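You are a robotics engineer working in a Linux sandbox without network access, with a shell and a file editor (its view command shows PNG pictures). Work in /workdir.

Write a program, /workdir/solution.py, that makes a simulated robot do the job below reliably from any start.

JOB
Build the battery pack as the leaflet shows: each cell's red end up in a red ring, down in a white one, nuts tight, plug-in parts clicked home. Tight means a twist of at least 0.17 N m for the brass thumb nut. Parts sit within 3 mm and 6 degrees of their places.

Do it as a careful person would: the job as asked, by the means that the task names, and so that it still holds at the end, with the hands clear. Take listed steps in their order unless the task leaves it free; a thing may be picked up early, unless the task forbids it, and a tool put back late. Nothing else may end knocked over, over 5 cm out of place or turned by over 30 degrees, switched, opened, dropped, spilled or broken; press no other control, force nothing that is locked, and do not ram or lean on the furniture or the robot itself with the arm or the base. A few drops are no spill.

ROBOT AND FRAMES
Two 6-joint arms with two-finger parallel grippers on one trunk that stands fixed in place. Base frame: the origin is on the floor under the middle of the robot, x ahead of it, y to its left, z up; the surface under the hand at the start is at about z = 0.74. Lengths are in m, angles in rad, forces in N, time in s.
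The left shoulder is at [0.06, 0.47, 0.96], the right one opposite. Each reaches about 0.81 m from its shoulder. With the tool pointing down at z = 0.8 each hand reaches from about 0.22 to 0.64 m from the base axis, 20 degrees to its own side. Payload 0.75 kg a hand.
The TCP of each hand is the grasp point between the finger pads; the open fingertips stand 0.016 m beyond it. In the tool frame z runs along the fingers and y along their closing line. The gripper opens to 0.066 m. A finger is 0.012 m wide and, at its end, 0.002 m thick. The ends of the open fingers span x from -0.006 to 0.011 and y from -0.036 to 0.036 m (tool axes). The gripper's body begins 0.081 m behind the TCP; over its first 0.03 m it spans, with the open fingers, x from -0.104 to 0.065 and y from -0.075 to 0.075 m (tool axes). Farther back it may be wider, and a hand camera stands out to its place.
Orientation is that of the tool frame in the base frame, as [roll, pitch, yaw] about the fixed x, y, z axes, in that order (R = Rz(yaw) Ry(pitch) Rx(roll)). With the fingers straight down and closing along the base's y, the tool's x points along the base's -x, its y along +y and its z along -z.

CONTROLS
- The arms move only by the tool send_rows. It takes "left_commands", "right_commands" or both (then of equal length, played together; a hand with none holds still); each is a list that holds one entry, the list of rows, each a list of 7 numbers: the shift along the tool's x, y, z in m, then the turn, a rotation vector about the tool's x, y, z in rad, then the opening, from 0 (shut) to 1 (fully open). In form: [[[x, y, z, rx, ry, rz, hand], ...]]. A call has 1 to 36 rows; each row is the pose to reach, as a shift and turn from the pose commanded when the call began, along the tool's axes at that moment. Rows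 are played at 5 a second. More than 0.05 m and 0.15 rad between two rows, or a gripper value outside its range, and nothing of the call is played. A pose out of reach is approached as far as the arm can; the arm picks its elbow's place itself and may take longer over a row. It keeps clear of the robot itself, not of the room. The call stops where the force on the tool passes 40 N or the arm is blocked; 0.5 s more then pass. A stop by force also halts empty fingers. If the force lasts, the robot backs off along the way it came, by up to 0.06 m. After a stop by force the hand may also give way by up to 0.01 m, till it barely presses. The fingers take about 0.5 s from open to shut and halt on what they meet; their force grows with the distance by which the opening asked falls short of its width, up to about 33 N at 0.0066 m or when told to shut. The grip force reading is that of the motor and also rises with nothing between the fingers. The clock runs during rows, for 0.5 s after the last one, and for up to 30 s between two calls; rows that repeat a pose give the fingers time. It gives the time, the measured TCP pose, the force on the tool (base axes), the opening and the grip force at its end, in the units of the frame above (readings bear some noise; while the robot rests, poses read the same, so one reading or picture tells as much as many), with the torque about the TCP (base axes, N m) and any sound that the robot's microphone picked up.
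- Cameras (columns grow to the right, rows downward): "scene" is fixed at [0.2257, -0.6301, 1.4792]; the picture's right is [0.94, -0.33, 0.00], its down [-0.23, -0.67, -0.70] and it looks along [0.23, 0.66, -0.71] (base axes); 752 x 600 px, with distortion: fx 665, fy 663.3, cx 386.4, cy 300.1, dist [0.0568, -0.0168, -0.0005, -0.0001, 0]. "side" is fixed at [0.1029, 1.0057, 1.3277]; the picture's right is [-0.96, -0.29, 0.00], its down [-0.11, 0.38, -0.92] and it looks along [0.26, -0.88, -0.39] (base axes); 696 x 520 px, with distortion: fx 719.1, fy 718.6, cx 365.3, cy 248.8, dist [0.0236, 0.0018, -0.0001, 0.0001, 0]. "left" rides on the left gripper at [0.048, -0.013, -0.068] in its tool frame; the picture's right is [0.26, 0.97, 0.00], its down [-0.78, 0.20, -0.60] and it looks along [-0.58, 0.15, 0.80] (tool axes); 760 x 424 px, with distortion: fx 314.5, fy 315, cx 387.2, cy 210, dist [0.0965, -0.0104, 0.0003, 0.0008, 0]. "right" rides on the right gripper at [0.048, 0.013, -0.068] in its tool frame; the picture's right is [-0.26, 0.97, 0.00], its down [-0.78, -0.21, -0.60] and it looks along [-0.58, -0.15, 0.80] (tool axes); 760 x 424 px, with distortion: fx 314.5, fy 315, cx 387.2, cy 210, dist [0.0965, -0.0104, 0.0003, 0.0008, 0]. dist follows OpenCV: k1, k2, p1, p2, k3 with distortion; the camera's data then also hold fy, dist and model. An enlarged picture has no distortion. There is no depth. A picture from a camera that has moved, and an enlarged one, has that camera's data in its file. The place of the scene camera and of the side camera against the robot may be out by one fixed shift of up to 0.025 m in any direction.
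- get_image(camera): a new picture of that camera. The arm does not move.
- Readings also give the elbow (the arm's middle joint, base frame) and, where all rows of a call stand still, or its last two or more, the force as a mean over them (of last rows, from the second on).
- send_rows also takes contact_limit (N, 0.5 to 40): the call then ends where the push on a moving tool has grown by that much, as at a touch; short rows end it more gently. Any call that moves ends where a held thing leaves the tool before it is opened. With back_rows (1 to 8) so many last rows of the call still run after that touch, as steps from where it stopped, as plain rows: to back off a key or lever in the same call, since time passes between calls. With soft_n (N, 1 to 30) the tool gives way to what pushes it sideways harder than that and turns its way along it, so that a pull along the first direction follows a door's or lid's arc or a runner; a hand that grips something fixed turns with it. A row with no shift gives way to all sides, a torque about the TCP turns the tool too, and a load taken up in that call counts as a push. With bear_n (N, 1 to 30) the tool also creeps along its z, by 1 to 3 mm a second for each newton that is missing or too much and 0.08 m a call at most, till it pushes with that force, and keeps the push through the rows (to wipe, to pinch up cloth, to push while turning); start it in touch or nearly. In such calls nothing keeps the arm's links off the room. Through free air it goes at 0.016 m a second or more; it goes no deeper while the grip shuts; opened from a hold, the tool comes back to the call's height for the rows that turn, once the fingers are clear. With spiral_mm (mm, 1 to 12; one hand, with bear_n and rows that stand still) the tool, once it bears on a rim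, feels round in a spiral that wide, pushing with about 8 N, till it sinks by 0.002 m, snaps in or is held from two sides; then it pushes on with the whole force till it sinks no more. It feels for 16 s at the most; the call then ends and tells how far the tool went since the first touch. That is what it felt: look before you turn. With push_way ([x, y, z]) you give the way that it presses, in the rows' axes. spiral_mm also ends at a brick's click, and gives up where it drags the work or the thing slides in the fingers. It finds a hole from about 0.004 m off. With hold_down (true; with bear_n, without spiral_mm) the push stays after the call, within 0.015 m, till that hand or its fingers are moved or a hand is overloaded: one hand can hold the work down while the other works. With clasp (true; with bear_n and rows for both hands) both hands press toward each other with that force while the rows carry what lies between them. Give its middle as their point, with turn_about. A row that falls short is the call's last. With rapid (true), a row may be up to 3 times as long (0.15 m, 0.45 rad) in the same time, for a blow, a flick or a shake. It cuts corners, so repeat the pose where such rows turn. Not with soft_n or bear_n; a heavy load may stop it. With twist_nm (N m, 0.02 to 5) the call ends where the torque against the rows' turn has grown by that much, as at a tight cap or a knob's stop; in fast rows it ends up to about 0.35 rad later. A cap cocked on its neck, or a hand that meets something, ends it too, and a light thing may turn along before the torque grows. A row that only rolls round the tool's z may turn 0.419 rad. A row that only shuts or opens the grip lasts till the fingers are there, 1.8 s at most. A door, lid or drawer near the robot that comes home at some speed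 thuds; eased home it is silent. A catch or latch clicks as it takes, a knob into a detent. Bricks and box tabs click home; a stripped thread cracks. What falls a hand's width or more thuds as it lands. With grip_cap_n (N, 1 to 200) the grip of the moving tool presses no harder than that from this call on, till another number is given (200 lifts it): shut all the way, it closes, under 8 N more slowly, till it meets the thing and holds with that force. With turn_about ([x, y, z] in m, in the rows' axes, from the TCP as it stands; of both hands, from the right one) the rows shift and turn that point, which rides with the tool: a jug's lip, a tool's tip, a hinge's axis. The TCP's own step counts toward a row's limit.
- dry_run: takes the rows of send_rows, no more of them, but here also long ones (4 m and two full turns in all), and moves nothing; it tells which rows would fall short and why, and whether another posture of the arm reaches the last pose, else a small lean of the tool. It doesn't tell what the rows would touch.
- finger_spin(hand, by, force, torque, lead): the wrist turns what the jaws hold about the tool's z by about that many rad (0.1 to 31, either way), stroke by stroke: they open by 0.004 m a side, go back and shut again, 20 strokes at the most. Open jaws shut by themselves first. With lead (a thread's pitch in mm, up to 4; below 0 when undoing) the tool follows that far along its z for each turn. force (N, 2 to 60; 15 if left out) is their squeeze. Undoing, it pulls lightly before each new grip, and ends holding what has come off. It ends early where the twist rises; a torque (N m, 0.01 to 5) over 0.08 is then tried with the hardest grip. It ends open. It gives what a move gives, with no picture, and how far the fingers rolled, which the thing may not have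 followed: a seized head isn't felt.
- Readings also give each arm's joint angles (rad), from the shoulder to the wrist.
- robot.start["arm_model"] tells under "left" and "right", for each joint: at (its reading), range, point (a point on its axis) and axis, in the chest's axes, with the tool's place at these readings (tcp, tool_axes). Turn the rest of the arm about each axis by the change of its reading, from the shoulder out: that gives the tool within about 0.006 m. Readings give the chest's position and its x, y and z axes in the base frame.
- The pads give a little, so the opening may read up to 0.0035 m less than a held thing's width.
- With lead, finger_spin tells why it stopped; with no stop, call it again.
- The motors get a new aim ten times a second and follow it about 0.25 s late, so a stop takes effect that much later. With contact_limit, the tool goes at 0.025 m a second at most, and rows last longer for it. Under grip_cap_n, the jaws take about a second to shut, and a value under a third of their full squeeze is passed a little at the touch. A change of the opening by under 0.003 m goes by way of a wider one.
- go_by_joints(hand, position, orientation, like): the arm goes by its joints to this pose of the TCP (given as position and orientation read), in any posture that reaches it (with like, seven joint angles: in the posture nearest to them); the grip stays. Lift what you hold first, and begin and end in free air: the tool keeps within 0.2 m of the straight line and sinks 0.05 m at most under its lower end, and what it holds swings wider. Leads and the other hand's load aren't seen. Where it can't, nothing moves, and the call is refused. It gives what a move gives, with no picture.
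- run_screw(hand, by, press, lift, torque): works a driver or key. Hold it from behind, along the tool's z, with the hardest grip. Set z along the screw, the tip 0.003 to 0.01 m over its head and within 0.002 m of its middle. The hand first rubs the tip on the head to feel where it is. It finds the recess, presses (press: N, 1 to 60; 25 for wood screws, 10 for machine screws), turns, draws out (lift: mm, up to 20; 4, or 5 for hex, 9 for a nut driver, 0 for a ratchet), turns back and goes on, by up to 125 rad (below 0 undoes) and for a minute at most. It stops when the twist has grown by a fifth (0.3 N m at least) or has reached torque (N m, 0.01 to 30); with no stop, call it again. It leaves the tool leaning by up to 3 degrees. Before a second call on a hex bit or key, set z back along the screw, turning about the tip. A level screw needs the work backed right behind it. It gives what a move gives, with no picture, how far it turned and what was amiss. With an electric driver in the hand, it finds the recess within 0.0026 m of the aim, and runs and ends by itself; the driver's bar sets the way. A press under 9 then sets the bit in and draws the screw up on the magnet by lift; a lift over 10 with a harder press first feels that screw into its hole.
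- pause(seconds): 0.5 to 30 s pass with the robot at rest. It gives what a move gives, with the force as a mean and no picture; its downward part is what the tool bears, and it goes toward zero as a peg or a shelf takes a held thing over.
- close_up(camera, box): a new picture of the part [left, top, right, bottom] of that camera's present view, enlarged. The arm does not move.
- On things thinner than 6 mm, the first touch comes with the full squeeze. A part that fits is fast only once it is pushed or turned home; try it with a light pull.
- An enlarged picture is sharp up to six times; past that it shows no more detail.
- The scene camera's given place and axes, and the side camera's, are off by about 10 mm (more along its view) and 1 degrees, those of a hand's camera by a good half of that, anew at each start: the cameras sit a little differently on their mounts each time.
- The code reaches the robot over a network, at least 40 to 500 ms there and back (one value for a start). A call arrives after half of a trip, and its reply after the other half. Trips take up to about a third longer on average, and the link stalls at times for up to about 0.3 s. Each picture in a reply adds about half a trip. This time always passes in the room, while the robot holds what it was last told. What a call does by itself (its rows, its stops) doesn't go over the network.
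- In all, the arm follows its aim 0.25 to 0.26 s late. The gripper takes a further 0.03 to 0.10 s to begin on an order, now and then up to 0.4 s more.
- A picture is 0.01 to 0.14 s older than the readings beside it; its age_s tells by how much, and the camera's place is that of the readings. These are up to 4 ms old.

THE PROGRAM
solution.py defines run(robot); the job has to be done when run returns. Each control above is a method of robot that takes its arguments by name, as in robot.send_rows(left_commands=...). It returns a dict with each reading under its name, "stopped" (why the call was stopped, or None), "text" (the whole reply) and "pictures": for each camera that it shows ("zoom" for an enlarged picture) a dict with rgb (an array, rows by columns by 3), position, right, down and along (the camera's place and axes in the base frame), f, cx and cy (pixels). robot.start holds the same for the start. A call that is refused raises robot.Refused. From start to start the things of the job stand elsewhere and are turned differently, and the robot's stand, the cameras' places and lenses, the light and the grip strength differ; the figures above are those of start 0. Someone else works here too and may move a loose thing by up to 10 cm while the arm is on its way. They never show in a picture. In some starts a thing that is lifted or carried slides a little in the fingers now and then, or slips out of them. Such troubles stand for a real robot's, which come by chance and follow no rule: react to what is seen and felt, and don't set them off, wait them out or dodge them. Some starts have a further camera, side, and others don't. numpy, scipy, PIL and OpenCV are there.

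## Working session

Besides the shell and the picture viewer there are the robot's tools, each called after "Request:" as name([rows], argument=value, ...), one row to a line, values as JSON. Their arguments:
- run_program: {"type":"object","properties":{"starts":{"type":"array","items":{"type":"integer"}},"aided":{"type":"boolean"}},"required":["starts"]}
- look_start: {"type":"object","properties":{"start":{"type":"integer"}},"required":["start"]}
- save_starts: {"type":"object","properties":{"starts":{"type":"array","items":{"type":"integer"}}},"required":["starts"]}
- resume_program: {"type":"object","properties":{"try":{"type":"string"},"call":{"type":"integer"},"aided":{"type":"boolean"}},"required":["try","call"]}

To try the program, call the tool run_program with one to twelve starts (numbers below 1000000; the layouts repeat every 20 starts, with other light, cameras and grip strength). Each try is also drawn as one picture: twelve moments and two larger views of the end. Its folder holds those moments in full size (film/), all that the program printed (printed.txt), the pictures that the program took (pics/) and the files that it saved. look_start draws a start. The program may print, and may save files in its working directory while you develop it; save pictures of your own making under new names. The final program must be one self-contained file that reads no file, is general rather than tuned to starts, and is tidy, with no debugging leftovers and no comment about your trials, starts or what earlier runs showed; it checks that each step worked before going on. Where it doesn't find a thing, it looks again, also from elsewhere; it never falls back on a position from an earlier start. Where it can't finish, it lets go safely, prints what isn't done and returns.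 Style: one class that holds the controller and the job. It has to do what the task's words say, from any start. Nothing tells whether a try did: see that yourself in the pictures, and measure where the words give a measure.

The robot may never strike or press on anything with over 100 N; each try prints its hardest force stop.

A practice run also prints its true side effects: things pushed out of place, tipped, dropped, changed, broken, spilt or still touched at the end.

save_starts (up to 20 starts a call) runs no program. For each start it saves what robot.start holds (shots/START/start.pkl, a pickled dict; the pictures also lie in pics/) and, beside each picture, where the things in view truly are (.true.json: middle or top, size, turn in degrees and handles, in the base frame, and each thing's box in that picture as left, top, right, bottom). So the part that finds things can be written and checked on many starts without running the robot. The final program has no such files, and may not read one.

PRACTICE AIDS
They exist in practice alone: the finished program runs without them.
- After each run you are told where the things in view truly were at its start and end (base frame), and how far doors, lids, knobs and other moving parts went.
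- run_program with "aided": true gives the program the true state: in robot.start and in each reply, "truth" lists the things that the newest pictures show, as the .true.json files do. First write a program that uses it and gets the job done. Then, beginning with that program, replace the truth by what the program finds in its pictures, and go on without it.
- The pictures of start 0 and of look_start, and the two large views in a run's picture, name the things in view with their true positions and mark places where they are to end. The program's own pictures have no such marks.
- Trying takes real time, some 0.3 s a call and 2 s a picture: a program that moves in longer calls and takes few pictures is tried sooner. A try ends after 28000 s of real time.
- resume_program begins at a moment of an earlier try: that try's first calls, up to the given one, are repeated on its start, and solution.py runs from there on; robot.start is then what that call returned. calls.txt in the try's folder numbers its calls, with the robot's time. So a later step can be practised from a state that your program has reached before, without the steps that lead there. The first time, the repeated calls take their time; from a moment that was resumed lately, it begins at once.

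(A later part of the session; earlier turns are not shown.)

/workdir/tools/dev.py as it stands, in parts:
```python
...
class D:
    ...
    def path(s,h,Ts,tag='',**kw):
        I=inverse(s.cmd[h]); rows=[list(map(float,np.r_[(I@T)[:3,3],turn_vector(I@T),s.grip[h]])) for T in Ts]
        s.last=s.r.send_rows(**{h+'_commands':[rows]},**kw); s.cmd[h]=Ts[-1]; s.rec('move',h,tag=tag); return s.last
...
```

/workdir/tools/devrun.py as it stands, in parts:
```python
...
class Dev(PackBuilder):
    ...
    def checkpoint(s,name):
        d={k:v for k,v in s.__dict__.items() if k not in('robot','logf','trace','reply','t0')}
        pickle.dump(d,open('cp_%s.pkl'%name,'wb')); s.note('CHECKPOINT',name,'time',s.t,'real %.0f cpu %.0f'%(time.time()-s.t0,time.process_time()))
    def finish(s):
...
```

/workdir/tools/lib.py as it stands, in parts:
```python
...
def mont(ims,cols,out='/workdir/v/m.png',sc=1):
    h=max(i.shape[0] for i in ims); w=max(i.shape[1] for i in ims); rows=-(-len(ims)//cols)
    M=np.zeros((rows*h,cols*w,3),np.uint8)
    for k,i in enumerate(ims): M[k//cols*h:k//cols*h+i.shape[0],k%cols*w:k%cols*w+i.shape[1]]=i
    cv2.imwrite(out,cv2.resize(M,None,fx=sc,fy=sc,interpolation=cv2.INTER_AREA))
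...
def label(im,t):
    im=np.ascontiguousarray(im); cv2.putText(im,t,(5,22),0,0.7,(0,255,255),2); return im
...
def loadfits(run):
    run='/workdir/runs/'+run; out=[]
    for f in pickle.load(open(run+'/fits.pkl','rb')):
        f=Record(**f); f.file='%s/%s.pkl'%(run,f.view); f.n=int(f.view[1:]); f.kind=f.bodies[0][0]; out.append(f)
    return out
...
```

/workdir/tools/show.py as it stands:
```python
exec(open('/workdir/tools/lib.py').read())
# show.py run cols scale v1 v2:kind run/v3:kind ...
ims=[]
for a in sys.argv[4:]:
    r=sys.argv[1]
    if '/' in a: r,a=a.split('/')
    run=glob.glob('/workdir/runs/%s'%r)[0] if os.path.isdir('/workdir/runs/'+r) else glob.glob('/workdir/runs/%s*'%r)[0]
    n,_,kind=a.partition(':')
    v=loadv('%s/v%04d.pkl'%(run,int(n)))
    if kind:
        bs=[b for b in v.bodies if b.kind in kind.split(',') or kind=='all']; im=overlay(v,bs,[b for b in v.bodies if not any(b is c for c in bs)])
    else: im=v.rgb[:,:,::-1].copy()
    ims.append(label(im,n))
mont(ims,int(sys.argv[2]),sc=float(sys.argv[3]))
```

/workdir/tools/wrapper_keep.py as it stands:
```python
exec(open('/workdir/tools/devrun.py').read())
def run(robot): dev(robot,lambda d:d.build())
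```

Request:
run_program(starts=[42,43,44,45,46,47,48,49])

```text
start 42: the program ran to its end; ended at 267 s after 122 calls; force stops 0; side effects: none; picture: runs/041_start42/film.png
truly, at the start (base frame, m): teal lithium cell middle [0.375, 0.245, 0.757], turned 90.0 degrees; teal lithium cell middle [0.375, 0.195, 0.757], turned 90.0 degrees; teal lithium cell middle [0.375, 0.145, 0.757], turned 90.0 degrees; teal lithium cell middle [0.375, 0.095, 0.757], turned 90.0 degrees; teal lithium cell middle [0.475, 0.245, 0.757], turned 90.0 degrees; teal lithium cell middle [0.475, 0.195, 0.757], turned 90.0 degrees; teal lithium cell middle [0.475, 0.145, 0.757], turned 90.0 degrees; teal lithium cell middle [0.475, 0.095, 0.757], turned 90.0 degrees; cell spacer grid middle [0.365, -0.272, 0.769], turned -90.0 degrees; copper contact plate middle [0.585, 0.225, 0.756], turned -90.0 degrees; copper contact plate middle [0.585, 0.14, 0.756], turned -90.0 degrees; battery pack cover middle [0.46, -0.272, 0.767], turned -90.0 degrees; brass thumb nut middle [0.555, 0.078, 0.754], turned 90.0 degrees; brass thumb nut middle [0.61, 0.078, 0.754], turned 90.0 degrees; green temperature probe middle [0.57, -0.262, 0.772], turned -90.0 degrees; blue blade fuse middle [0.57, -0.21, 0.761], turned -90.0 degrees
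truly, at the end (base frame, m): teal lithium cell middle [0.375, 0.245, 0.757], turned 90.0 degrees; teal lithium cell middle [0.375, 0.195, 0.757], turned 90.0 degrees; teal lithium cell middle [0.375, 0.145, 0.757], turned 90.0 degrees; teal lithium cell middle [0.375, 0.095, 0.757], turned 90.0 degrees; teal lithium cell middle [0.475, 0.245, 0.757], turned 90.0 degrees; teal lithium cell middle [0.475, 0.195, 0.757], turned 90.0 degrees; teal lithium cell middle [0.475, 0.145, 0.757], turned 90.0 degrees; teal lithium cell middle [0.475, 0.095, 0.757], turned 90.0 degrees; cell spacer grid middle [0.365, -0.272, 0.769], turned -90.0 degrees; copper contact plate middle [0.588, 0.224, 0.756], turned -90.0 degrees; copper contact plate middle [0.584, 0.14, 0.756], turned -90.0 degrees; battery pack cover middle [0.46, -0.272, 0.767], turned -90.0 degrees; brass thumb nut middle [0.553, 0.08, 0.754], turned 90.0 degrees; brass thumb nut middle [0.61, 0.079, 0.754], turned 90.0 degrees; green temperature probe middle [0.569, -0.262, 0.772], turned -89.0 degrees; blue blade fuse middle [0.569, -0.21, 0.761], turned -90.0 degrees

start 43: the program ran to its end; ended at 227 s after 137 calls; force stops 0; side effects: none; picture: runs/041_start43/film.png
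truly, at the start (base frame, m): teal lithium cell middle [0.375, 0.245, 0.757], turned 90.0 degrees; teal lithium cell middle [0.375, 0.195, 0.757], turned 90.0 degrees; teal lithium cell middle [0.375, 0.145, 0.757], turned 90.0 degrees; teal lithium cell middle [0.375, 0.095, 0.757], turned 90.0 degrees; teal lithium cell middle [0.475, 0.245, 0.757], turned 90.0 degrees; teal lithium cell middle [0.475, 0.195, 0.757], turned 90.0 degrees; teal lithium cell middle [0.475, 0.145, 0.757], turned 90.0 degrees; teal lithium cell middle [0.475, 0.095, 0.757], turned 90.0 degrees; cell spacer grid middle [0.365, -0.272, 0.769], turned -90.0 degrees; copper contact plate middle [0.585, 0.225, 0.756], turned -90.0 degrees; copper contact plate middle [0.585, 0.14, 0.756], turned -90.0 degrees; battery pack cover middle [0.46, -0.272, 0.767], turned -90.0 degrees; brass thumb nut middle [0.555, 0.078, 0.754], turned 90.0 degrees; brass thumb nut middle [0.61, 0.078, 0.754], turned 90.0 degrees; green temperature probe middle [0.57, -0.262, 0.772], turned -90.0 degrees; blue blade fuse middle [0.57, -0.21, 0.761], turned -90.0 degrees
truly, at the end (base frame, m): teal lithium cell middle [0.375, 0.245, 0.757], turned 90.0 degrees; teal lithium cell middle [0.375, 0.195, 0.757], turned 90.0 degrees; teal lithium cell middle [0.375, 0.145, 0.757], turned 90.0 degrees; teal lithium cell middle [0.375, 0.095, 0.757], turned 90.0 degrees; teal lithium cell middle [0.475, 0.245, 0.757], turned 90.0 degrees; teal lithium cell middle [0.475, 0.195, 0.757], turned 90.0 degrees; teal lithium cell middle [0.475, 0.145, 0.757], turned 90.0 degrees; teal lithium cell middle [0.475, 0.095, 0.757], turned 90.0 degrees; cell spacer grid middle [0.365, -0.272, 0.769], turned -90.0 degrees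; copper contact plate middle [0.586, 0.223, 0.756], turned -90.0 degrees; copper contact plate middle [0.586, 0.141, 0.756], turned -90.0 degrees; battery pack cover middle [0.46, -0.272, 0.767], turned -90.0 degrees; brass thumb nut middle [0.556, 0.077, 0.754], turned 90.0 degrees; brass thumb nut middle [0.605, 0.079, 0.754], turned 89.0 degrees; green temperature probe middle [0.536, -0.255, 0.755], turned -2.0 degrees; blue blade fuse middle [0.569, -0.21, 0.761], turned -90.0 degrees

start 44: the program ran to its end; ended at 224 s after 126 calls; force stops 0; side effects: none; picture: runs/041_start44/film.png
truly, at the start (base frame, m): teal lithium cell middle [0.375, 0.245, 0.757], turned 90.0 degrees; teal lithium cell middle [0.375, 0.195, 0.757], turned 90.0 degrees; teal lithium cell middle [0.375, 0.145, 0.757], turned 90.0 degrees; teal lithium cell middle [0.375, 0.095, 0.757], turned 90.0 degrees; teal lithium cell middle [0.475, 0.245, 0.757], turned 90.0 degrees; teal lithium cell middle [0.475, 0.195, 0.757], turned 90.0 degrees; teal lithium cell middle [0.475, 0.145, 0.757], turned 90.0 degrees; teal lithium cell middle [0.475, 0.095, 0.757], turned 90.0 degrees; cell spacer grid middle [0.365, -0.272, 0.769], turned -90.0 degrees; copper contact plate middle [0.585, 0.225, 0.756], turned -90.0 degrees; copper contact plate middle [0.585, 0.14, 0.756], turned -90.0 degrees; battery pack cover middle [0.46, -0.272, 0.767], turned -90.0 degrees; brass thumb nut middle [0.555, 0.078, 0.754], turned 90.0 degrees; brass thumb nut middle [0.61, 0.078, 0.754], turned 90.0 degrees; green temperature probe middle [0.57, -0.262, 0.772], turned -90.0 degrees; blue blade fuse middle [0.57, -0.21, 0.761], turned -90.0 degrees
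truly, at the end (base frame, m): teal lithium cell middle [0.375, 0.245, 0.757], turned 90.0 degrees; teal lithium cell middle [0.375, 0.195, 0.757], turned 90.0 degrees; teal lithium cell middle [0.375, 0.145, 0.757], turned 90.0 degrees; teal lithium cell middle [0.375, 0.095, 0.757], turned 90.0 degrees; teal lithium cell middle [0.475, 0.245, 0.757], turned 90.0 degrees; teal lithium cell middle [0.475, 0.195, 0.757], turned 90.0 degrees; teal lithium cell middle [0.475, 0.145, 0.757], turned 90.0 degrees; teal lithium cell middle [0.475, 0.095, 0.757], turned 90.0 degrees; cell spacer grid middle [0.365, -0.272, 0.769], turned -90.0 degrees; copper contact plate middle [0.583, 0.225, 0.756], turned -90.0 degrees; copper contact plate middle [0.582, 0.14, 0.756], turned -91.0 degrees; battery pack cover middle [0.46, -0.272, 0.767], turned -90.0 degrees; brass thumb nut middle [0.552, 0.082, 0.754], turned 90.0 degrees; brass thumb nut middle [0.61, 0.077, 0.754], turned 90.0 degrees; green temperature probe middle [0.57, -0.262, 0.772], turned -89.0 degrees; blue blade fuse middle [0.609, -0.206, 0.75], turned -94.0 degrees

start 45: the program ran to its end; ended at 239 s after 116 calls; force stops 0; side effects: none; picture: runs/041_start45/film.png
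truly, at the start (base frame, m): teal lithium cell middle [0.375, 0.245, 0.757], turned 90.0 degrees; teal lithium cell middle [0.375, 0.195, 0.757], turned 90.0 degrees; teal lithium cell middle [0.375, 0.145, 0.757], turned 90.0 degrees; teal lithium cell middle [0.375, 0.095, 0.757], turned 90.0 degrees; teal lithium cell middle [0.475, 0.245, 0.757], turned 90.0 degrees; teal lithium cell middle [0.475, 0.195, 0.757], turned 90.0 degrees; teal lithium cell middle [0.475, 0.145, 0.757], turned 90.0 degrees; teal lithium cell middle [0.475, 0.095, 0.757], turned 90.0 degrees; cell spacer grid middle [0.365, -0.272, 0.769], turned -90.0 degrees; copper contact plate middle [0.585, 0.225, 0.756], turned -90.0 degrees; copper contact plate middle [0.585, 0.14, 0.756], turned -90.0 degrees; battery pack cover middle [0.46, -0.272, 0.767], turned -90.0 degrees; brass thumb nut middle [0.555, 0.078, 0.754], turned 90.0 degrees; brass thumb nut middle [0.61, 0.078, 0.754], turned 90.0 degrees; green temperature probe middle [0.57, -0.262, 0.772], turned -90.0 degrees; blue blade fuse middle [0.57, -0.21, 0.761], turned -90.0 degrees
truly, at the end (base frame, m): teal lithium cell middle [0.375, 0.245, 0.757], turned 90.0 degrees; teal lithium cell middle [0.375, 0.195, 0.757], turned 90.0 degrees; teal lithium cell middle [0.375, 0.145, 0.757], turned 90.0 degrees; teal lithium cell middle [0.375, 0.095, 0.757], turned 90.0 degrees; teal lithium cell middle [0.475, 0.245, 0.757], turned 90.0 degrees; teal lithium cell middle [0.475, 0.195, 0.757], turned 90.0 degrees; teal lithium cell middle [0.475, 0.145, 0.757], turned 90.0 degrees; teal lithium cell middle [0.475, 0.095, 0.757], turned 90.0 degrees; cell spacer grid middle [0.365, -0.272, 0.769], turned -90.0 degrees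; copper contact plate middle [0.587, 0.224, 0.756], turned -89.0 degrees; copper contact plate middle [0.587, 0.139, 0.756], turned -90.0 degrees; battery pack cover middle [0.46, -0.272, 0.767], turned -90.0 degrees; brass thumb nut middle [0.559, 0.074, 0.754], turned 90.0 degrees; brass thumb nut middle [0.61, 0.077, 0.754], turned 90.0 degrees; green temperature probe middle [0.569, -0.262, 0.772], turned -90.0 degrees; blue blade fuse middle [0.57, -0.21, 0.761], turned -90.0 degrees

start 46: the program ran to its end; ended at 246 s after 125 calls; force stops 0; side effects: none; picture: runs/041_start46/film.png
truly, at the start (base frame, m): teal lithium cell middle [0.375, 0.245, 0.757], turned 90.0 degrees; teal lithium cell middle [0.375, 0.195, 0.757], turned 90.0 degrees; teal lithium cell middle [0.375, 0.145, 0.757], turned 90.0 degrees; teal lithium cell middle [0.375, 0.095, 0.757], turned 90.0 degrees; teal lithium cell middle [0.475, 0.245, 0.757], turned 90.0 degrees; teal lithium cell middle [0.475, 0.195, 0.757], turned 90.0 degrees; teal lithium cell middle [0.475, 0.145, 0.757], turned 90.0 degrees; teal lithium cell middle [0.475, 0.095, 0.757], turned 90.0 degrees; cell spacer grid middle [0.365, -0.272, 0.769], turned -90.0 degrees; copper contact plate middle [0.585, 0.225, 0.756], turned -90.0 degrees; copper contact plate middle [0.585, 0.14, 0.756], turned -90.0 degrees; battery pack cover middle [0.46, -0.272, 0.767], turned -90.0 degrees; brass thumb nut middle [0.555, 0.078, 0.754], turned 90.0 degrees; brass thumb nut middle [0.61, 0.078, 0.754], turned 90.0 degrees; green temperature probe middle [0.57, -0.262, 0.772], turned -90.0 degrees; blue blade fuse middle [0.57, -0.21, 0.761], turned -90.0 degrees
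truly, at the end (base frame, m): teal lithium cell middle [0.375, 0.245, 0.757], turned 90.0 degrees; teal lithium cell middle [0.375, 0.195, 0.757], turned 90.0 degrees; teal lithium cell middle [0.375, 0.145, 0.757], turned 90.0 degrees; teal lithium cell middle [0.375, 0.095, 0.757], turned 90.0 degrees; teal lithium cell middle [0.475, 0.245, 0.757], turned 90.0 degrees; teal lithium cell middle [0.475, 0.195, 0.757], turned 90.0 degrees; teal lithium cell middle [0.475, 0.145, 0.757], turned 90.0 degrees; teal lithium cell middle [0.475, 0.095, 0.757], turned 90.0 degrees; cell spacer grid middle [0.365, -0.272, 0.769], turned -90.0 degrees; copper contact plate middle [0.585, 0.224, 0.756], turned -90.0 degrees; copper contact plate middle [0.587, 0.139, 0.756], turned -91.0 degrees; battery pack cover middle [0.46, -0.272, 0.767], turned -90.0 degrees; brass thumb nut middle [0.547, 0.085, 0.754], turned 90.0 degrees; brass thumb nut middle [0.611, 0.076, 0.754], turned 90.0 degrees; green temperature probe middle [0.569, -0.262, 0.772], turned -91.0 degrees; blue blade fuse middle [0.569, -0.21, 0.761], turned -90.0 degrees

start 47: the program ran to its end; ended at 275 s after 141 calls; force stops 0; side effects: none; picture: runs/041_start47/film.png
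truly, at the start (base frame, m): teal lithium cell middle [0.375, 0.245, 0.757], turned 90.0 degrees; teal lithium cell middle [0.375, 0.195, 0.757], turned 90.0 degrees; teal lithium cell middle [0.375, 0.145, 0.757], turned 90.0 degrees; teal lithium cell middle [0.375, 0.095, 0.757], turned 90.0 degrees; teal lithium cell middle [0.475, 0.245, 0.757], turned 90.0 degrees; teal lithium cell middle [0.475, 0.195, 0.757], turned 90.0 degrees; teal lithium cell middle [0.475, 0.145, 0.757], turned 90.0 degrees; teal lithium cell middle [0.475, 0.095, 0.757], turned 90.0 degrees; cell spacer grid middle [0.365, -0.272, 0.769], turned -90.0 degrees; copper contact plate middle [0.585, 0.225, 0.756], turned -90.0 degrees; copper contact plate middle [0.585, 0.14, 0.756], turned -90.0 degrees; battery pack cover middle [0.46, -0.272, 0.767], turned -90.0 degrees; brass thumb nut middle [0.555, 0.078, 0.754], turned 90.0 degrees; brass thumb nut middle [0.61, 0.078, 0.754], turned 90.0 degrees; green temperature probe middle [0.57, -0.262, 0.772], turned -90.0 degrees; blue blade fuse middle [0.57, -0.21, 0.761], turned -90.0 degrees
truly, at the end (base frame, m): teal lithium cell middle [0.375, 0.245, 0.757], turned 90.0 degrees; teal lithium cell middle [0.375, 0.195, 0.757], turned 90.0 degrees; teal lithium cell middle [0.375, 0.145, 0.757], turned 90.0 degrees; teal lithium cell middle [0.375, 0.095, 0.757], turned 90.0 degrees; teal lithium cell middle [0.475, 0.245, 0.757], turned 90.0 degrees; teal lithium cell middle [0.475, 0.195, 0.757], turned 90.0 degrees; teal lithium cell middle [0.475, 0.145, 0.757], turned 90.0 degrees; teal lithium cell middle [0.475, 0.095, 0.757], turned 90.0 degrees; cell spacer grid middle [0.365, -0.272, 0.769], turned -90.0 degrees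; copper contact plate middle [0.585, 0.223, 0.756], turned -90.0 degrees; copper contact plate middle [0.587, 0.139, 0.756], turned -89.0 degrees; battery pack cover middle [0.46, -0.272, 0.767], turned -90.0 degrees; brass thumb nut middle [0.553, 0.08, 0.754], turned 90.0 degrees; brass thumb nut middle [0.611, 0.075, 0.754], turned 90.0 degrees; green temperature probe middle [0.57, -0.262, 0.772], turned -90.0 degrees; blue blade fuse middle [0.57, -0.21, 0.761], turned -90.0 degrees

start 48: the program ran to its end; ended at 271 s after 124 calls; force stops 0; side effects: none; picture: runs/041_start48/film.png
truly, at the start (base frame, m): teal lithium cell middle [0.375, 0.245, 0.757], turned 90.0 degrees; teal lithium cell middle [0.375, 0.195, 0.757], turned 90.0 degrees; teal lithium cell middle [0.375, 0.145, 0.757], turned 90.0 degrees; teal lithium cell middle [0.375, 0.095, 0.757], turned 90.0 degrees; teal lithium cell middle [0.475, 0.245, 0.757], turned 90.0 degrees; teal lithium cell middle [0.475, 0.195, 0.757], turned 90.0 degrees; teal lithium cell middle [0.475, 0.145, 0.757], turned 90.0 degrees; teal lithium cell middle [0.475, 0.095, 0.757], turned 90.0 degrees; cell spacer grid middle [0.365, -0.272, 0.769], turned -90.0 degrees; copper contact plate middle [0.585, 0.225, 0.756], turned -90.0 degrees; copper contact plate middle [0.585, 0.14, 0.756], turned -90.0 degrees; battery pack cover middle [0.46, -0.272, 0.767], turned -90.0 degrees; brass thumb nut middle [0.555, 0.078, 0.754], turned 90.0 degrees; brass thumb nut middle [0.61, 0.078, 0.754], turned 90.0 degrees; green temperature probe middle [0.57, -0.262, 0.772], turned -90.0 degrees; blue blade fuse middle [0.57, -0.21, 0.761], turned -90.0 degrees
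truly, at the end (base frame, m): teal lithium cell middle [0.375, 0.245, 0.757], turned 90.0 degrees; teal lithium cell middle [0.375, 0.195, 0.757], turned 90.0 degrees; teal lithium cell middle [0.375, 0.145, 0.757], turned 90.0 degrees; teal lithium cell middle [0.375, 0.095, 0.757], turned 90.0 degrees; teal lithium cell middle [0.475, 0.245, 0.757], turned 90.0 degrees; teal lithium cell middle [0.475, 0.195, 0.757], turned 90.0 degrees; teal lithium cell middle [0.475, 0.145, 0.757], turned 90.0 degrees; teal lithium cell middle [0.475, 0.095, 0.757], turned 90.0 degrees; cell spacer grid middle [0.365, -0.272, 0.769], turned -90.0 degrees; copper contact plate middle [0.586, 0.225, 0.756], turned -91.0 degrees; copper contact plate middle [0.583, 0.14, 0.756], turned -89.0 degrees; battery pack cover middle [0.46, -0.272, 0.767], turned -90.0 degrees; brass thumb nut middle [0.556, 0.077, 0.754], turned 90.0 degrees; brass thumb nut middle [0.611, 0.076, 0.754], turned 90.0 degrees; green temperature probe middle [0.57, -0.262, 0.772], turned -90.0 degrees; blue blade fuse middle [0.558, -0.21, 0.755], turned -90.0 degrees

start 49: the program ran to its end; ended at 215 s after 115 calls; force stops 0; side effects: none; picture: runs/041_start49/film.png
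truly, at the start (base frame, m): teal lithium cell middle [0.375, 0.245, 0.757], turned 90.0 degrees; teal lithium cell middle [0.375, 0.195, 0.757], turned 90.0 degrees; teal lithium cell middle [0.375, 0.145, 0.757], turned 90.0 degrees; teal lithium cell middle [0.375, 0.095, 0.757], turned 90.0 degrees; teal lithium cell middle [0.475, 0.245, 0.757], turned 90.0 degrees; teal lithium cell middle [0.475, 0.195, 0.757], turned 90.0 degrees; teal lithium cell middle [0.475, 0.145, 0.757], turned 90.0 degrees; teal lithium cell middle [0.475, 0.095, 0.757], turned 90.0 degrees; cell spacer grid middle [0.365, -0.272, 0.769], turned -90.0 degrees; copper contact plate middle [0.585, 0.225, 0.756], turned -90.0 degrees; copper contact plate middle [0.585, 0.14, 0.756], turned -90.0 degrees; battery pack cover middle [0.46, -0.272, 0.767], turned -90.0 degrees; brass thumb nut middle [0.555, 0.078, 0.754], turned 90.0 degrees; brass thumb nut middle [0.61, 0.078, 0.754], turned 90.0 degrees; green temperature probe middle [0.57, -0.262, 0.772], turned -90.0 degrees; blue blade fuse middle [0.57, -0.21, 0.761], turned -90.0 degrees
truly, at the end (base frame, m): teal lithium cell middle [0.375, 0.245, 0.757], turned 90.0 degrees; teal lithium cell middle [0.375, 0.195, 0.757], turned 90.0 degrees; teal lithium cell middle [0.375, 0.145, 0.757], turned 90.0 degrees; teal lithium cell middle [0.375, 0.095, 0.757], turned 90.0 degrees; teal lithium cell middle [0.475, 0.245, 0.757], turned 90.0 degrees; teal lithium cell middle [0.475, 0.195, 0.757], turned 90.0 degrees; teal lithium cell middle [0.475, 0.145, 0.757], turned 90.0 degrees; teal lithium cell middle [0.475, 0.095, 0.757], turned 90.0 degrees; cell spacer grid middle [0.365, -0.272, 0.769], turned -90.0 degrees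; copper contact plate middle [0.574, 0.197, 0.756], turned -93.0 degrees; copper contact plate middle [0.585, 0.139, 0.756], turned -91.0 degrees; battery pack cover middle [0.46, -0.272, 0.767], turned -90.0 degrees; brass thumb nut middle [0.559, 0.078, 0.754], turned 90.0 degrees; brass thumb nut middle [0.608, 0.078, 0.754], turned 90.0 degrees; green temperature probe middle [0.57, -0.262, 0.772], turned -90.0 degrees; blue blade fuse middle [0.57, -0.21, 0.761], turned -91.0 degrees
```

```bash
cd /workdir; A=""; for s in 42 43 44 45 46 47 48 49; do n=$(awk '/VIEW probe/{print $5+1}' runs/041_start$s/log.txt); A="$A 041_start$s/$n"; done; echo $A; python3 tools/show.py 041_start43 4 0.5 $A && echo ok; grep -h "hold [bfp][our]" runs/041_start4[23]/log.txt; grep -c Traceback runs/041*/log.txt
```

```text
041_start42/85 041_start43/97 041_start44/85 041_start45/79 041_start46/86 041_start47/101 041_start48/84 041_start49/84
ok
46 t112 hold board right 0.4 10.0 24.01 [-2.   8.   1.9]
59 t139 hold fuse right 0.07 5.0 35.97 [ 2.9  0.  13. ]
72 t168 hold probe right 0.83 13.0 14.96 [-0.9 -0.9 33.2]
58 t106 hold board right 0.28 30.0 20.92 [0.  9.8 1.8]
71 t125 hold fuse right -0.13 5.0 39.0 [ 3.1  0.  13.1]
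85 t149 hold probe right 0.8 13.0 18.0 [-0.8 -1.3 33.2]
runs/041_start42/log.txt:0
runs/041_start43/log.txt:0
runs/041_start44/log.txt:0
runs/041_start45/log.txt:1
runs/041_start46/log.txt:0
runs/041_start47/log.txt:0
runs/041_start48/log.txt:0
runs/041_start49/log.txt:1
```

View /workdir/v/m.png

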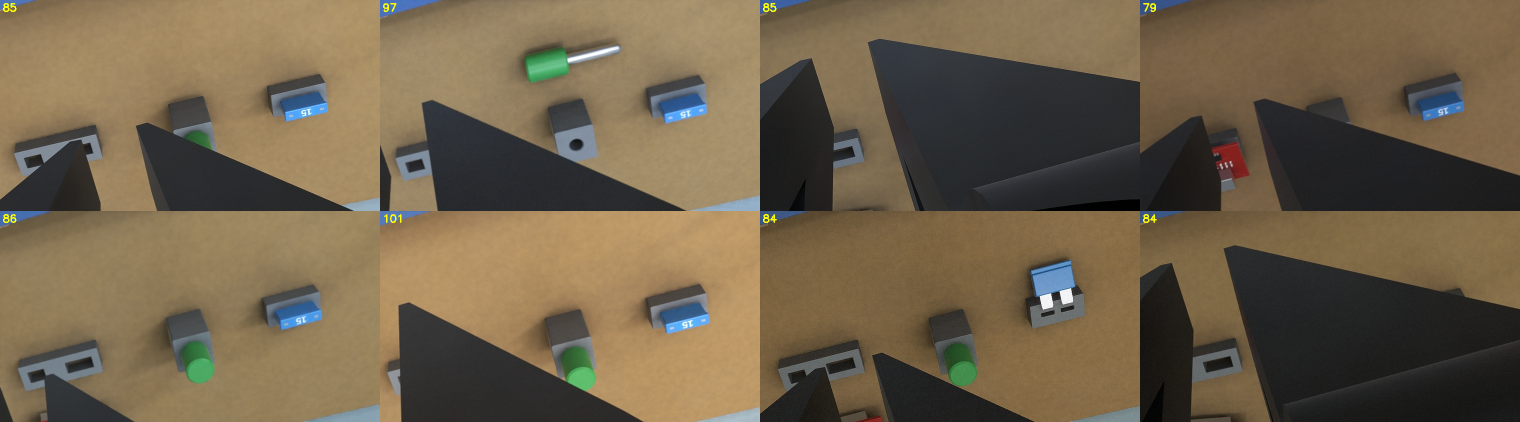

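```bash
cd /workdir; grep -h -B3 "Error" runs/041_start4[59]/log.txt | cut -c1-160; grep -h "hold [bfp][our]" runs/040*/log.txt | awk '{print $4,$7,int($8/6)*6}' | sort | uniq -c
```

```text
    self.squeeze(arm, part, hold.width, hold.grip)
    ~~~~~~~~~~~~^^^^^^^^^^^^^^^^^^^^^^^^^^^^^^^^^^
  File "all.py", line 1308, in squeeze
    raise RuntimeError(f"the fingers missed the {part.kind}")
RuntimeError: the fingers missed the fuse
--
    self.forget(part, "is not where it was")
    ~~~~~~~~~~~^^^^^^^^^^^^^^^^^^^^^^^^^^^^^
  File "all.py", line 856, in forget
    raise RuntimeError(f"the {part.kind} {why}")
RuntimeError: the plate is not where it was
      4 board 10.0 24
      8 board 30.0 12
      5 fuse 5.0 30
      7 fuse 5.0 36
      2 probe 13.0 12
     10 probe 13.0 18
```

```bash
cd /workdir; ls runs/041_start42/film | tr '\n' ' '; cat > tools/t.py <<'E'
exec(open('/workdir/tools/lib.py').read())
ims=[]
for s in range(42,50):
    run='/workdir/runs/041_start%d'%s
    f=sorted(glob.glob(run+'/film/*'))
    f=[g for g in f if 'scene' in g] or f
    im=cv2.imread(f[-1]); hsv=cv2.cvtColor(im,cv2.COLOR_BGR2HSV)
    ims.append(label(im,str(s)))
print(f[-1],im.shape)
mont(ims[:2],2)
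E
python3 tools/t.py; awk '$1>=55 && $1<=72' runs/041_start45/log.txt | cut -c1-150 | head -30
```

```text
00_0s.png 01_26s.png 02_42s.png 03_67s.png 04_85s.png 05_108s.png 06_126s.png 07_149s.png 08_178s.png 09_210s.png 10_234s.png 11_267s.png /workdir/runs/041_start49/film/11_215s.png (400, 640, 3)
55 t125 DROPPED board
58 t131 VIEW board 58
59 t131 hold fuse right 0.04 5.0 36.0 [ 2.9  0.  13. ]
61 t138 fit v0061 fuse 0.96 51 [ 0.9  1.5 -2.2 -0.2 -0.4 -2.3] [0.1 1.  0.8 0.7 0.4 0.3]
62 t140   step right 24.02 [-2.1 -1.  18.2  0.1  0.2  0.2] [1.6, -0.2, 3.2]
63 t142   step right 10.0 [ 2.6  0.8  9.6  0.1 -0.3 -0. ] [-1.7, -1.9, 1.7]
64 t143   step right 6.0 [ 1.9  0.9  5.  -0.1 -0.1  0. ] [-2.9, -1.2, 3.1]
65 t145   step right 4.99 [ 1.4  0.7 -0.9 -0.2 -0.1  0.2] [-2.3, -0.5, 2.2]
66 t147 gripped fuse 11.8
66 t147 Traceback (most recent call last):
66 t147 hold probe right 0.84 13.0 14.96 [-0.9 -0.9 33.2]
68 t152 fit v0068 probe 0.65 50 [ 0.4 -0.2 -0.3  0.1 -0.3 -0. ] [0.5 0.2 0.3 0.3 0.4 8. ]
69 t155   step right 18.75 [ 0.8  0.4 18.   0.1 -0.3  0. ] [0.7, 0.5, 3.7]
70 t156   step right 9.91 [ 0.3  0.1  7.9  0.1 -0.3 -0. ] [0.8, 0.2, 3.1]
71 t158   step right 6.0 [ 0.2  0.1  1.9  0.1 -0.4  0. ] [1.3, 0.7, 3.0]
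72 t159   step right 2.0 [-0.3  0.  -0.2  0.1 -0.3  0. ] [1.2, 0.1, 3.9]
```

```bash
cd /workdir; cat > tools/t.py <<'E'
exec(open('/workdir/tools/lib.py').read())
ims=[]
for s in range(42,50):
    run='/workdir/runs/041_start%d'%s
    im=cv2.imread(run+'/film.png')[600:1000,:640]
    im=cv2.imread(sorted(glob.glob(run+'/film/*'))[-1])
    ims.append(label(cv2.resize(im[110:250,100:300],None,fx=2,fy=2,interpolation=cv2.INTER_CUBIC),str(s)))
mont(ims,4)
E
python3 tools/t.py; ls runs/041_start42/pics | head -5
```

```text
000_left.json
000_left.png
000_right.json
000_right.png
000_scene.json
```

View /workdir/v/m.png

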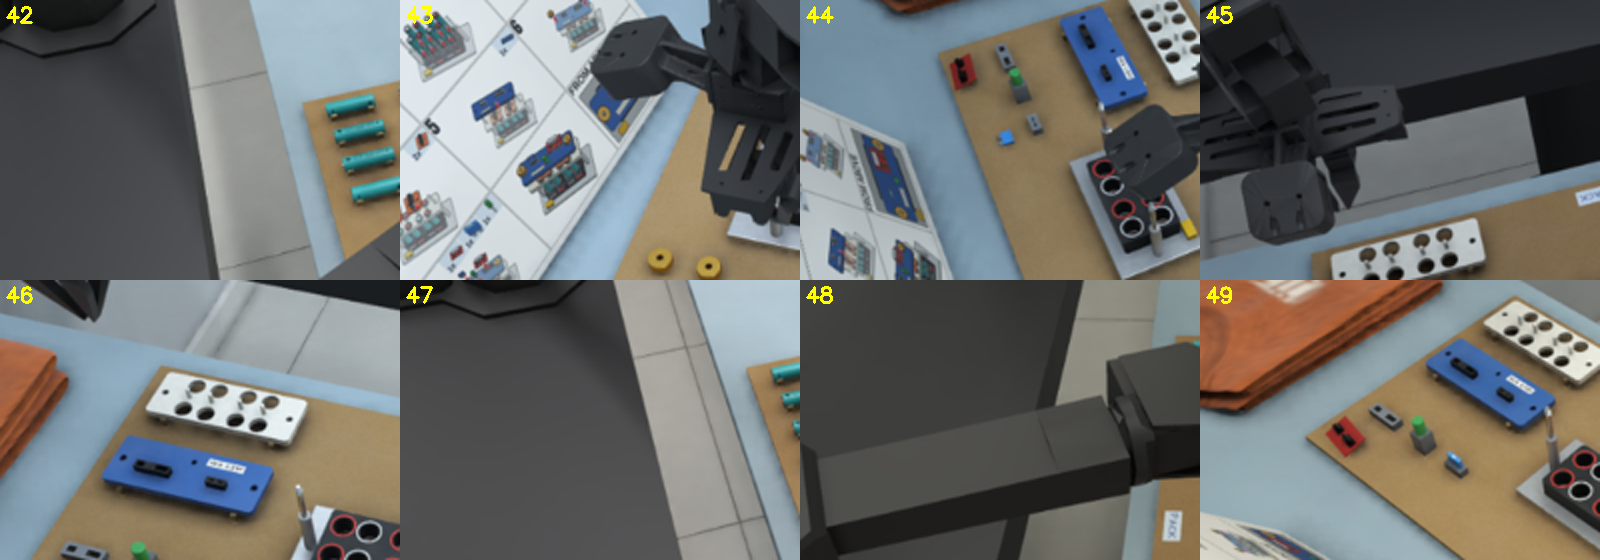

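```bash
cd /workdir; cp tools/wrapper_keep.py solution.py; cat > tools/near.py <<'E'
exec(open('/workdir/tools/lib.py').read())
import re,collections
runs=sorted(sum([glob.glob('/workdir/runs/%s*'%a) for a in sys.argv[1:]],[]))
fits=collections.defaultdict(list); ent=collections.defaultdict(list); grips=collections.defaultdict(list); forces=[]
for run in runs:
    name=run[-11:].replace('_start','/'); kind=None; cnt=0
    for l in open(run+'/log.txt'):
        w=l.split()
        if len(w)<3: continue
        if w[2]=='SEAT': kind=w[3]; cnt=0
        if w[2]=='entry' or w[2:4]==['nut','pressed']: cnt+=1
        if w[2]=='CHECKPOINT' and w[3].startswith('seat'): ent[kind].append((cnt,name,w[0]))
        if w[2]=='gripped': grips[w[3]].append(float(w[4]))
        if w[2]=='step':
            F=np.array(eval(re.findall(r'\[.*?\]',l)[-1])); forces.append((round(np.linalg.norm(F)),kind,name,w[0]))
    if os.path.exists(run+'/fits.pkl'):
        best={}
        for f in loadfits(os.path.basename(run)):
            k=(f.n,f.kind,len(f.bodies)>1,f.why); best[k]=max(best.get(k,(0,0)),(f.result['share'],f.result['count']))
        for (n,k,m,why),(s,c) in best.items(): fits[(why,k+'+'*m)].append((round(float(s),2),int(c),name,n))
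for k,v in ent.items(): print(k,len(v),'retries',[x for x in v if x[0]>1])
for k,v in sorted(fits.items()): v.sort(); print(k,len(v),'median',v[len(v)//2][:2],'low',' '.join('%.2f/%d@%s:%d'%x for x in v[:4]))
print(sorted(forces,reverse=True)[:12])
E
python3 tools/near.py 040 2>&1 | cut -c1-230
```

```text
cell 96 retries [(2, '040/56', '203')]
grid 12 retries []
plate 24 retries []
cover 12 retries []
nut 24 retries []
board 12 retries []
fuse 12 retries [(2, '040/55', '986')]
probe 12 retries []
('check_grip', 'board') 24 median (0.82, 115) low 0.74/74@040/61:982 0.76/98@040/59:948 0.77/98@040/59:945 0.79/94@040/54:948
('check_grip', 'cell') 206 median (0.83, 101) low 0.56/46@040/62:348 0.56/54@040/61:179 0.56/58@040/56:171 0.57/43@040/58:341
('check_grip', 'cover') 24 median (0.93, 252) low 0.89/234@040/56:531 0.89/234@040/63:549 0.89/237@040/56:527 0.90/242@040/54:519
('check_grip', 'fuse') 26 median (0.85, 52) low 0.54/36@040/48:1048 0.57/37@040/58:971 0.58/36@040/58:976 0.59/25@040/60:946
('check_grip', 'grid') 24 median (0.93, 281) low 0.88/258@040/63:424 0.89/245@040/54:413 0.89/293@040/57:416 0.90/264@040/54:416
('check_grip', 'nut') 85 median (0.96, 42) low 0.44/16@040/56:577 0.46/17@040/56:585 0.54/21@040/62:575 0.55/20@040/61:568
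('check_grip', 'plate') 60 median (0.78, 83) low 0.58/82@040/46:497 0.59/89@040/55:489 0.62/59@040/62:502 0.66/60@040/56:505
('check_grip', 'probe') 24 median (0.8, 27) low 0.00/0@040/55:999 0.00/0@040/55:1004 0.60/18@040/46:1035 0.67/20@040/46:1040
('examine', 'cover') 1 median (0.96, 424) low 0.96/424@040/63:537
('examine', 'nut') 1 median (0.95, 72) low 0.95/72@040/60:536
('find_holder', 'holder') 12 median (0.71, 531) low 0.68/438@040/58:7 0.69/460@040/63:7 0.69/503@040/62:7 0.70/512@040/48:5
('find_pack', 'holder+') 3 median (0.66, 645) low 0.64/586@040/63:527 0.66/645@040/60:533 0.75/673@040/56:582
('hand_over', 'cell') 96 median (0.65, 115) low 0.40/58@040/54:64 0.40/59@040/54:205 0.44/64@040/54:165 0.50/75@040/56:162
('inspect', 'cell') 96 median (0.89, 105) low 0.74/71@040/58:192 0.77/76@040/62:200 0.77/97@040/61:319 0.78/71@040/56:203
('inspect', 'cover') 12 median (0.89, 242) low 0.87/264@040/62:542 0.87/265@040/59:543 0.88/227@040/56:545 0.88/276@040/48:533
('inspect', 'grid') 36 median (0.93, 250) low 0.67/71@040/46:509 0.79/110@040/55:501 0.82/120@040/63:515 0.82/149@040/62:513
('inspect', 'holder') 120 median (0.96, 209) low 0.82/131@040/54:435 0.83/82@040/56:545 0.83/159@040/60:428 0.84/63@040/55:529
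('inspect', 'holder+') 132 median (0.89, 220) low 0.50/68@040/61:533 0.58/94@040/54:533 0.63/151@040/58:538 0.64/141@040/56:545
('inspect', 'plate') 24 median (0.91, 183) low 0.72/151@040/55:501 0.78/165@040/46:509 0.79/147@040/56:516 0.81/156@040/60:496
('line_up', 'cover') 74 median (0.95, 144) low 0.73/103@040/46:1036 0.75/50@040/54:948 0.79/161@040/55:1005 0.80/69@040/46:1041
('line_up', 'grid') 48 median (0.85, 88) low 0.60/44@040/55:489 0.67/47@040/55:486 0.73/49@040/46:497 0.76/80@040/58:497
('line_up', 'holder') 266 median (0.94, 244) low 0.00/0@040/46:550 0.00/0@040/46:553 0.00/0@040/46:559 0.00/0@040/48:543
('line_up', 'holder+') 364 median (0.88, 714) low 0.45/104@040/55:588 0.48/111@040/60:595 0.49/102@040/56:613 0.51/106@040/60:589
('locate', 'board') 12 median (0.86, 153) low 0.63/91@040/56:974 0.65/122@040/59:936 0.74/149@040/63:980 0.76/122@040/61:973
('locate', 'cell') 204 median (0.89, 75) low 0.69/85@040/61:94 0.70/86@040/61:195 0.70/88@040/59:331 0.71/90@040/61:279
('locate', 'cover') 13 median (0.93, 250) low 0.92/235@040/62:515 0.92/238@040/59:516 0.92/241@040/48:506 0.93/199@040/54:506
('locate', 'fuse') 12 median (0.94, 59) low 0.69/52@040/56:994 0.71/72@040/46:997 0.72/66@040/48:1039 0.73/66@040/60:933
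('locate', 'grid') 12 median (1.0, 293) low 0.92/232@040/54:403 0.99/262@040/61:406 0.99/263@040/56:416 0.99/290@040/57:406
('locate', 'nut') 37 median (0.97, 77) low 0.00/0@040/60:529 0.80/55@040/61:559 0.83/63@040/54:575 0.84/66@040/54:536
('locate', 'plate') 36 median (0.98, 216) low 0.86/173@040/61:483 0.87/185@040/60:473 0.88/178@040/56:495 0.89/173@040/54:481
('locate', 'probe') 12 median (0.76, 58) low 0.66/50@040/58:987 0.66/62@040/57:1058 0.71/53@040/55:990 0.71/67@040/62:1003
('prepare', 'holder') 176 median (0.9, 567) low 0.10/77@040/46:11 0.11/87@040/59:11 0.16/126@040/54:11 0.18/122@040/59:9
('side_view', 'cover') 50 median (0.81, 129) low 0.73/214@040/56:1027 0.74/215@040/61:1046 0.74/219@040/54:997 0.74/220@040/60:971
('side_view', 'holder') 48 median (0.95, 251) low 0.86/206@040/63:553 0.88/214@040/59:529 0.88/219@040/61:520 0.91/231@040/56:531
('side_view', 'holder+') 98 median (0.75, 270) low 0.53/581@040/63:1040 0.53/584@040/63:1034 0.55/582@040/57:1072 0.56/606@040/48:1072
('sight_nut', 'holder') 869 median (0.51, 21) low 0.00/0@040/46:613 0.00/0@040/46:616 0.00/0@040/46:621 0.00/0@040/46:626
('sight_nut', 'holder+') 869 median (0.76, 75) low 0.49/99@040/46:891 0.49/99@040/56:858 0.50/101@040/56:848 0.51/101@040/56:828
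('sight_nut', 'nut') 869 median (0.8, 58) low 0.62/48@040/54:715 0.66/42@040/56:957 0.66/49@040/54:909 0.67/49@040/54:686
('survey', 'board') 12 median (0.92, 141) low 0.86/129@040/61:49 0.89/134@040/62:45 0.90/137@040/63:45 0.91/138@040/54:49
('survey', 'cell') 24 median (0.91, 117) low 0.82/99@040/60:40 0.82/101@040/63:40 0.84/103@040/54:44 0.84/103@040/55:40
('survey', 'cover') 13 median (0.84, 363) low 0.66/200@040/46:46 0.76/222@040/48:42 0.80/289@040/59:49 0.81/351@040/61:51
('survey', 'fuse') 12 median (0.69, 97) low 0.56/70@040/58:43 0.62/78@040/46:46 0.62/79@040/61:47 0.66/84@040/57:43
('survey', 'grid') 12 median (0.9, 351) low 0.82/366@040/56:44 0.83/332@040/61:49 0.84/376@040/62:45 0.86/371@040/63:45
('survey', 'nut') 14 median (0.9, 85) low 0.65/51@040/60:535 0.70/64@040/56:39 0.72/64@040/60:40 0.77/67@040/54:44
('survey', 'plate') 12 median (0.99, 166) low 0.98/163@040/60:38 0.98/163@040/63:38 0.99/163@040/54:42 0.99/164@040/57:38
('survey', 'probe') 12 median (0.82, 73) low 0.79/70@040/61:49 0.80/71@040/46:48 0.81/70@040/58:45 0.81/72@040/54:49
[(22, 'cell', '040/62', '365'), (22, 'board', '040/46', '985'), (21, 'nut', '040/57', '608'), (20, 'plate', '040/57', '460'), (19, 'plate', '040/57', '458'), (19, 'grid', '040/60', '423'), (19, 'cell', '040/55', '85'), (19, 'board
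```

```bash
cd /workdir && python3 tools/build.py && diff final.py final_040.py && echo same; wc -l final.py; cat solution.py | head -40
```

```text
unused globals []
undefined set()
unread fields set()
1806 lines; over 120: 0 max 120
same
1805 final.py
exec(open('/workdir/tools/devrun.py').read())
def run(robot): dev(robot,lambda d:d.build())
```

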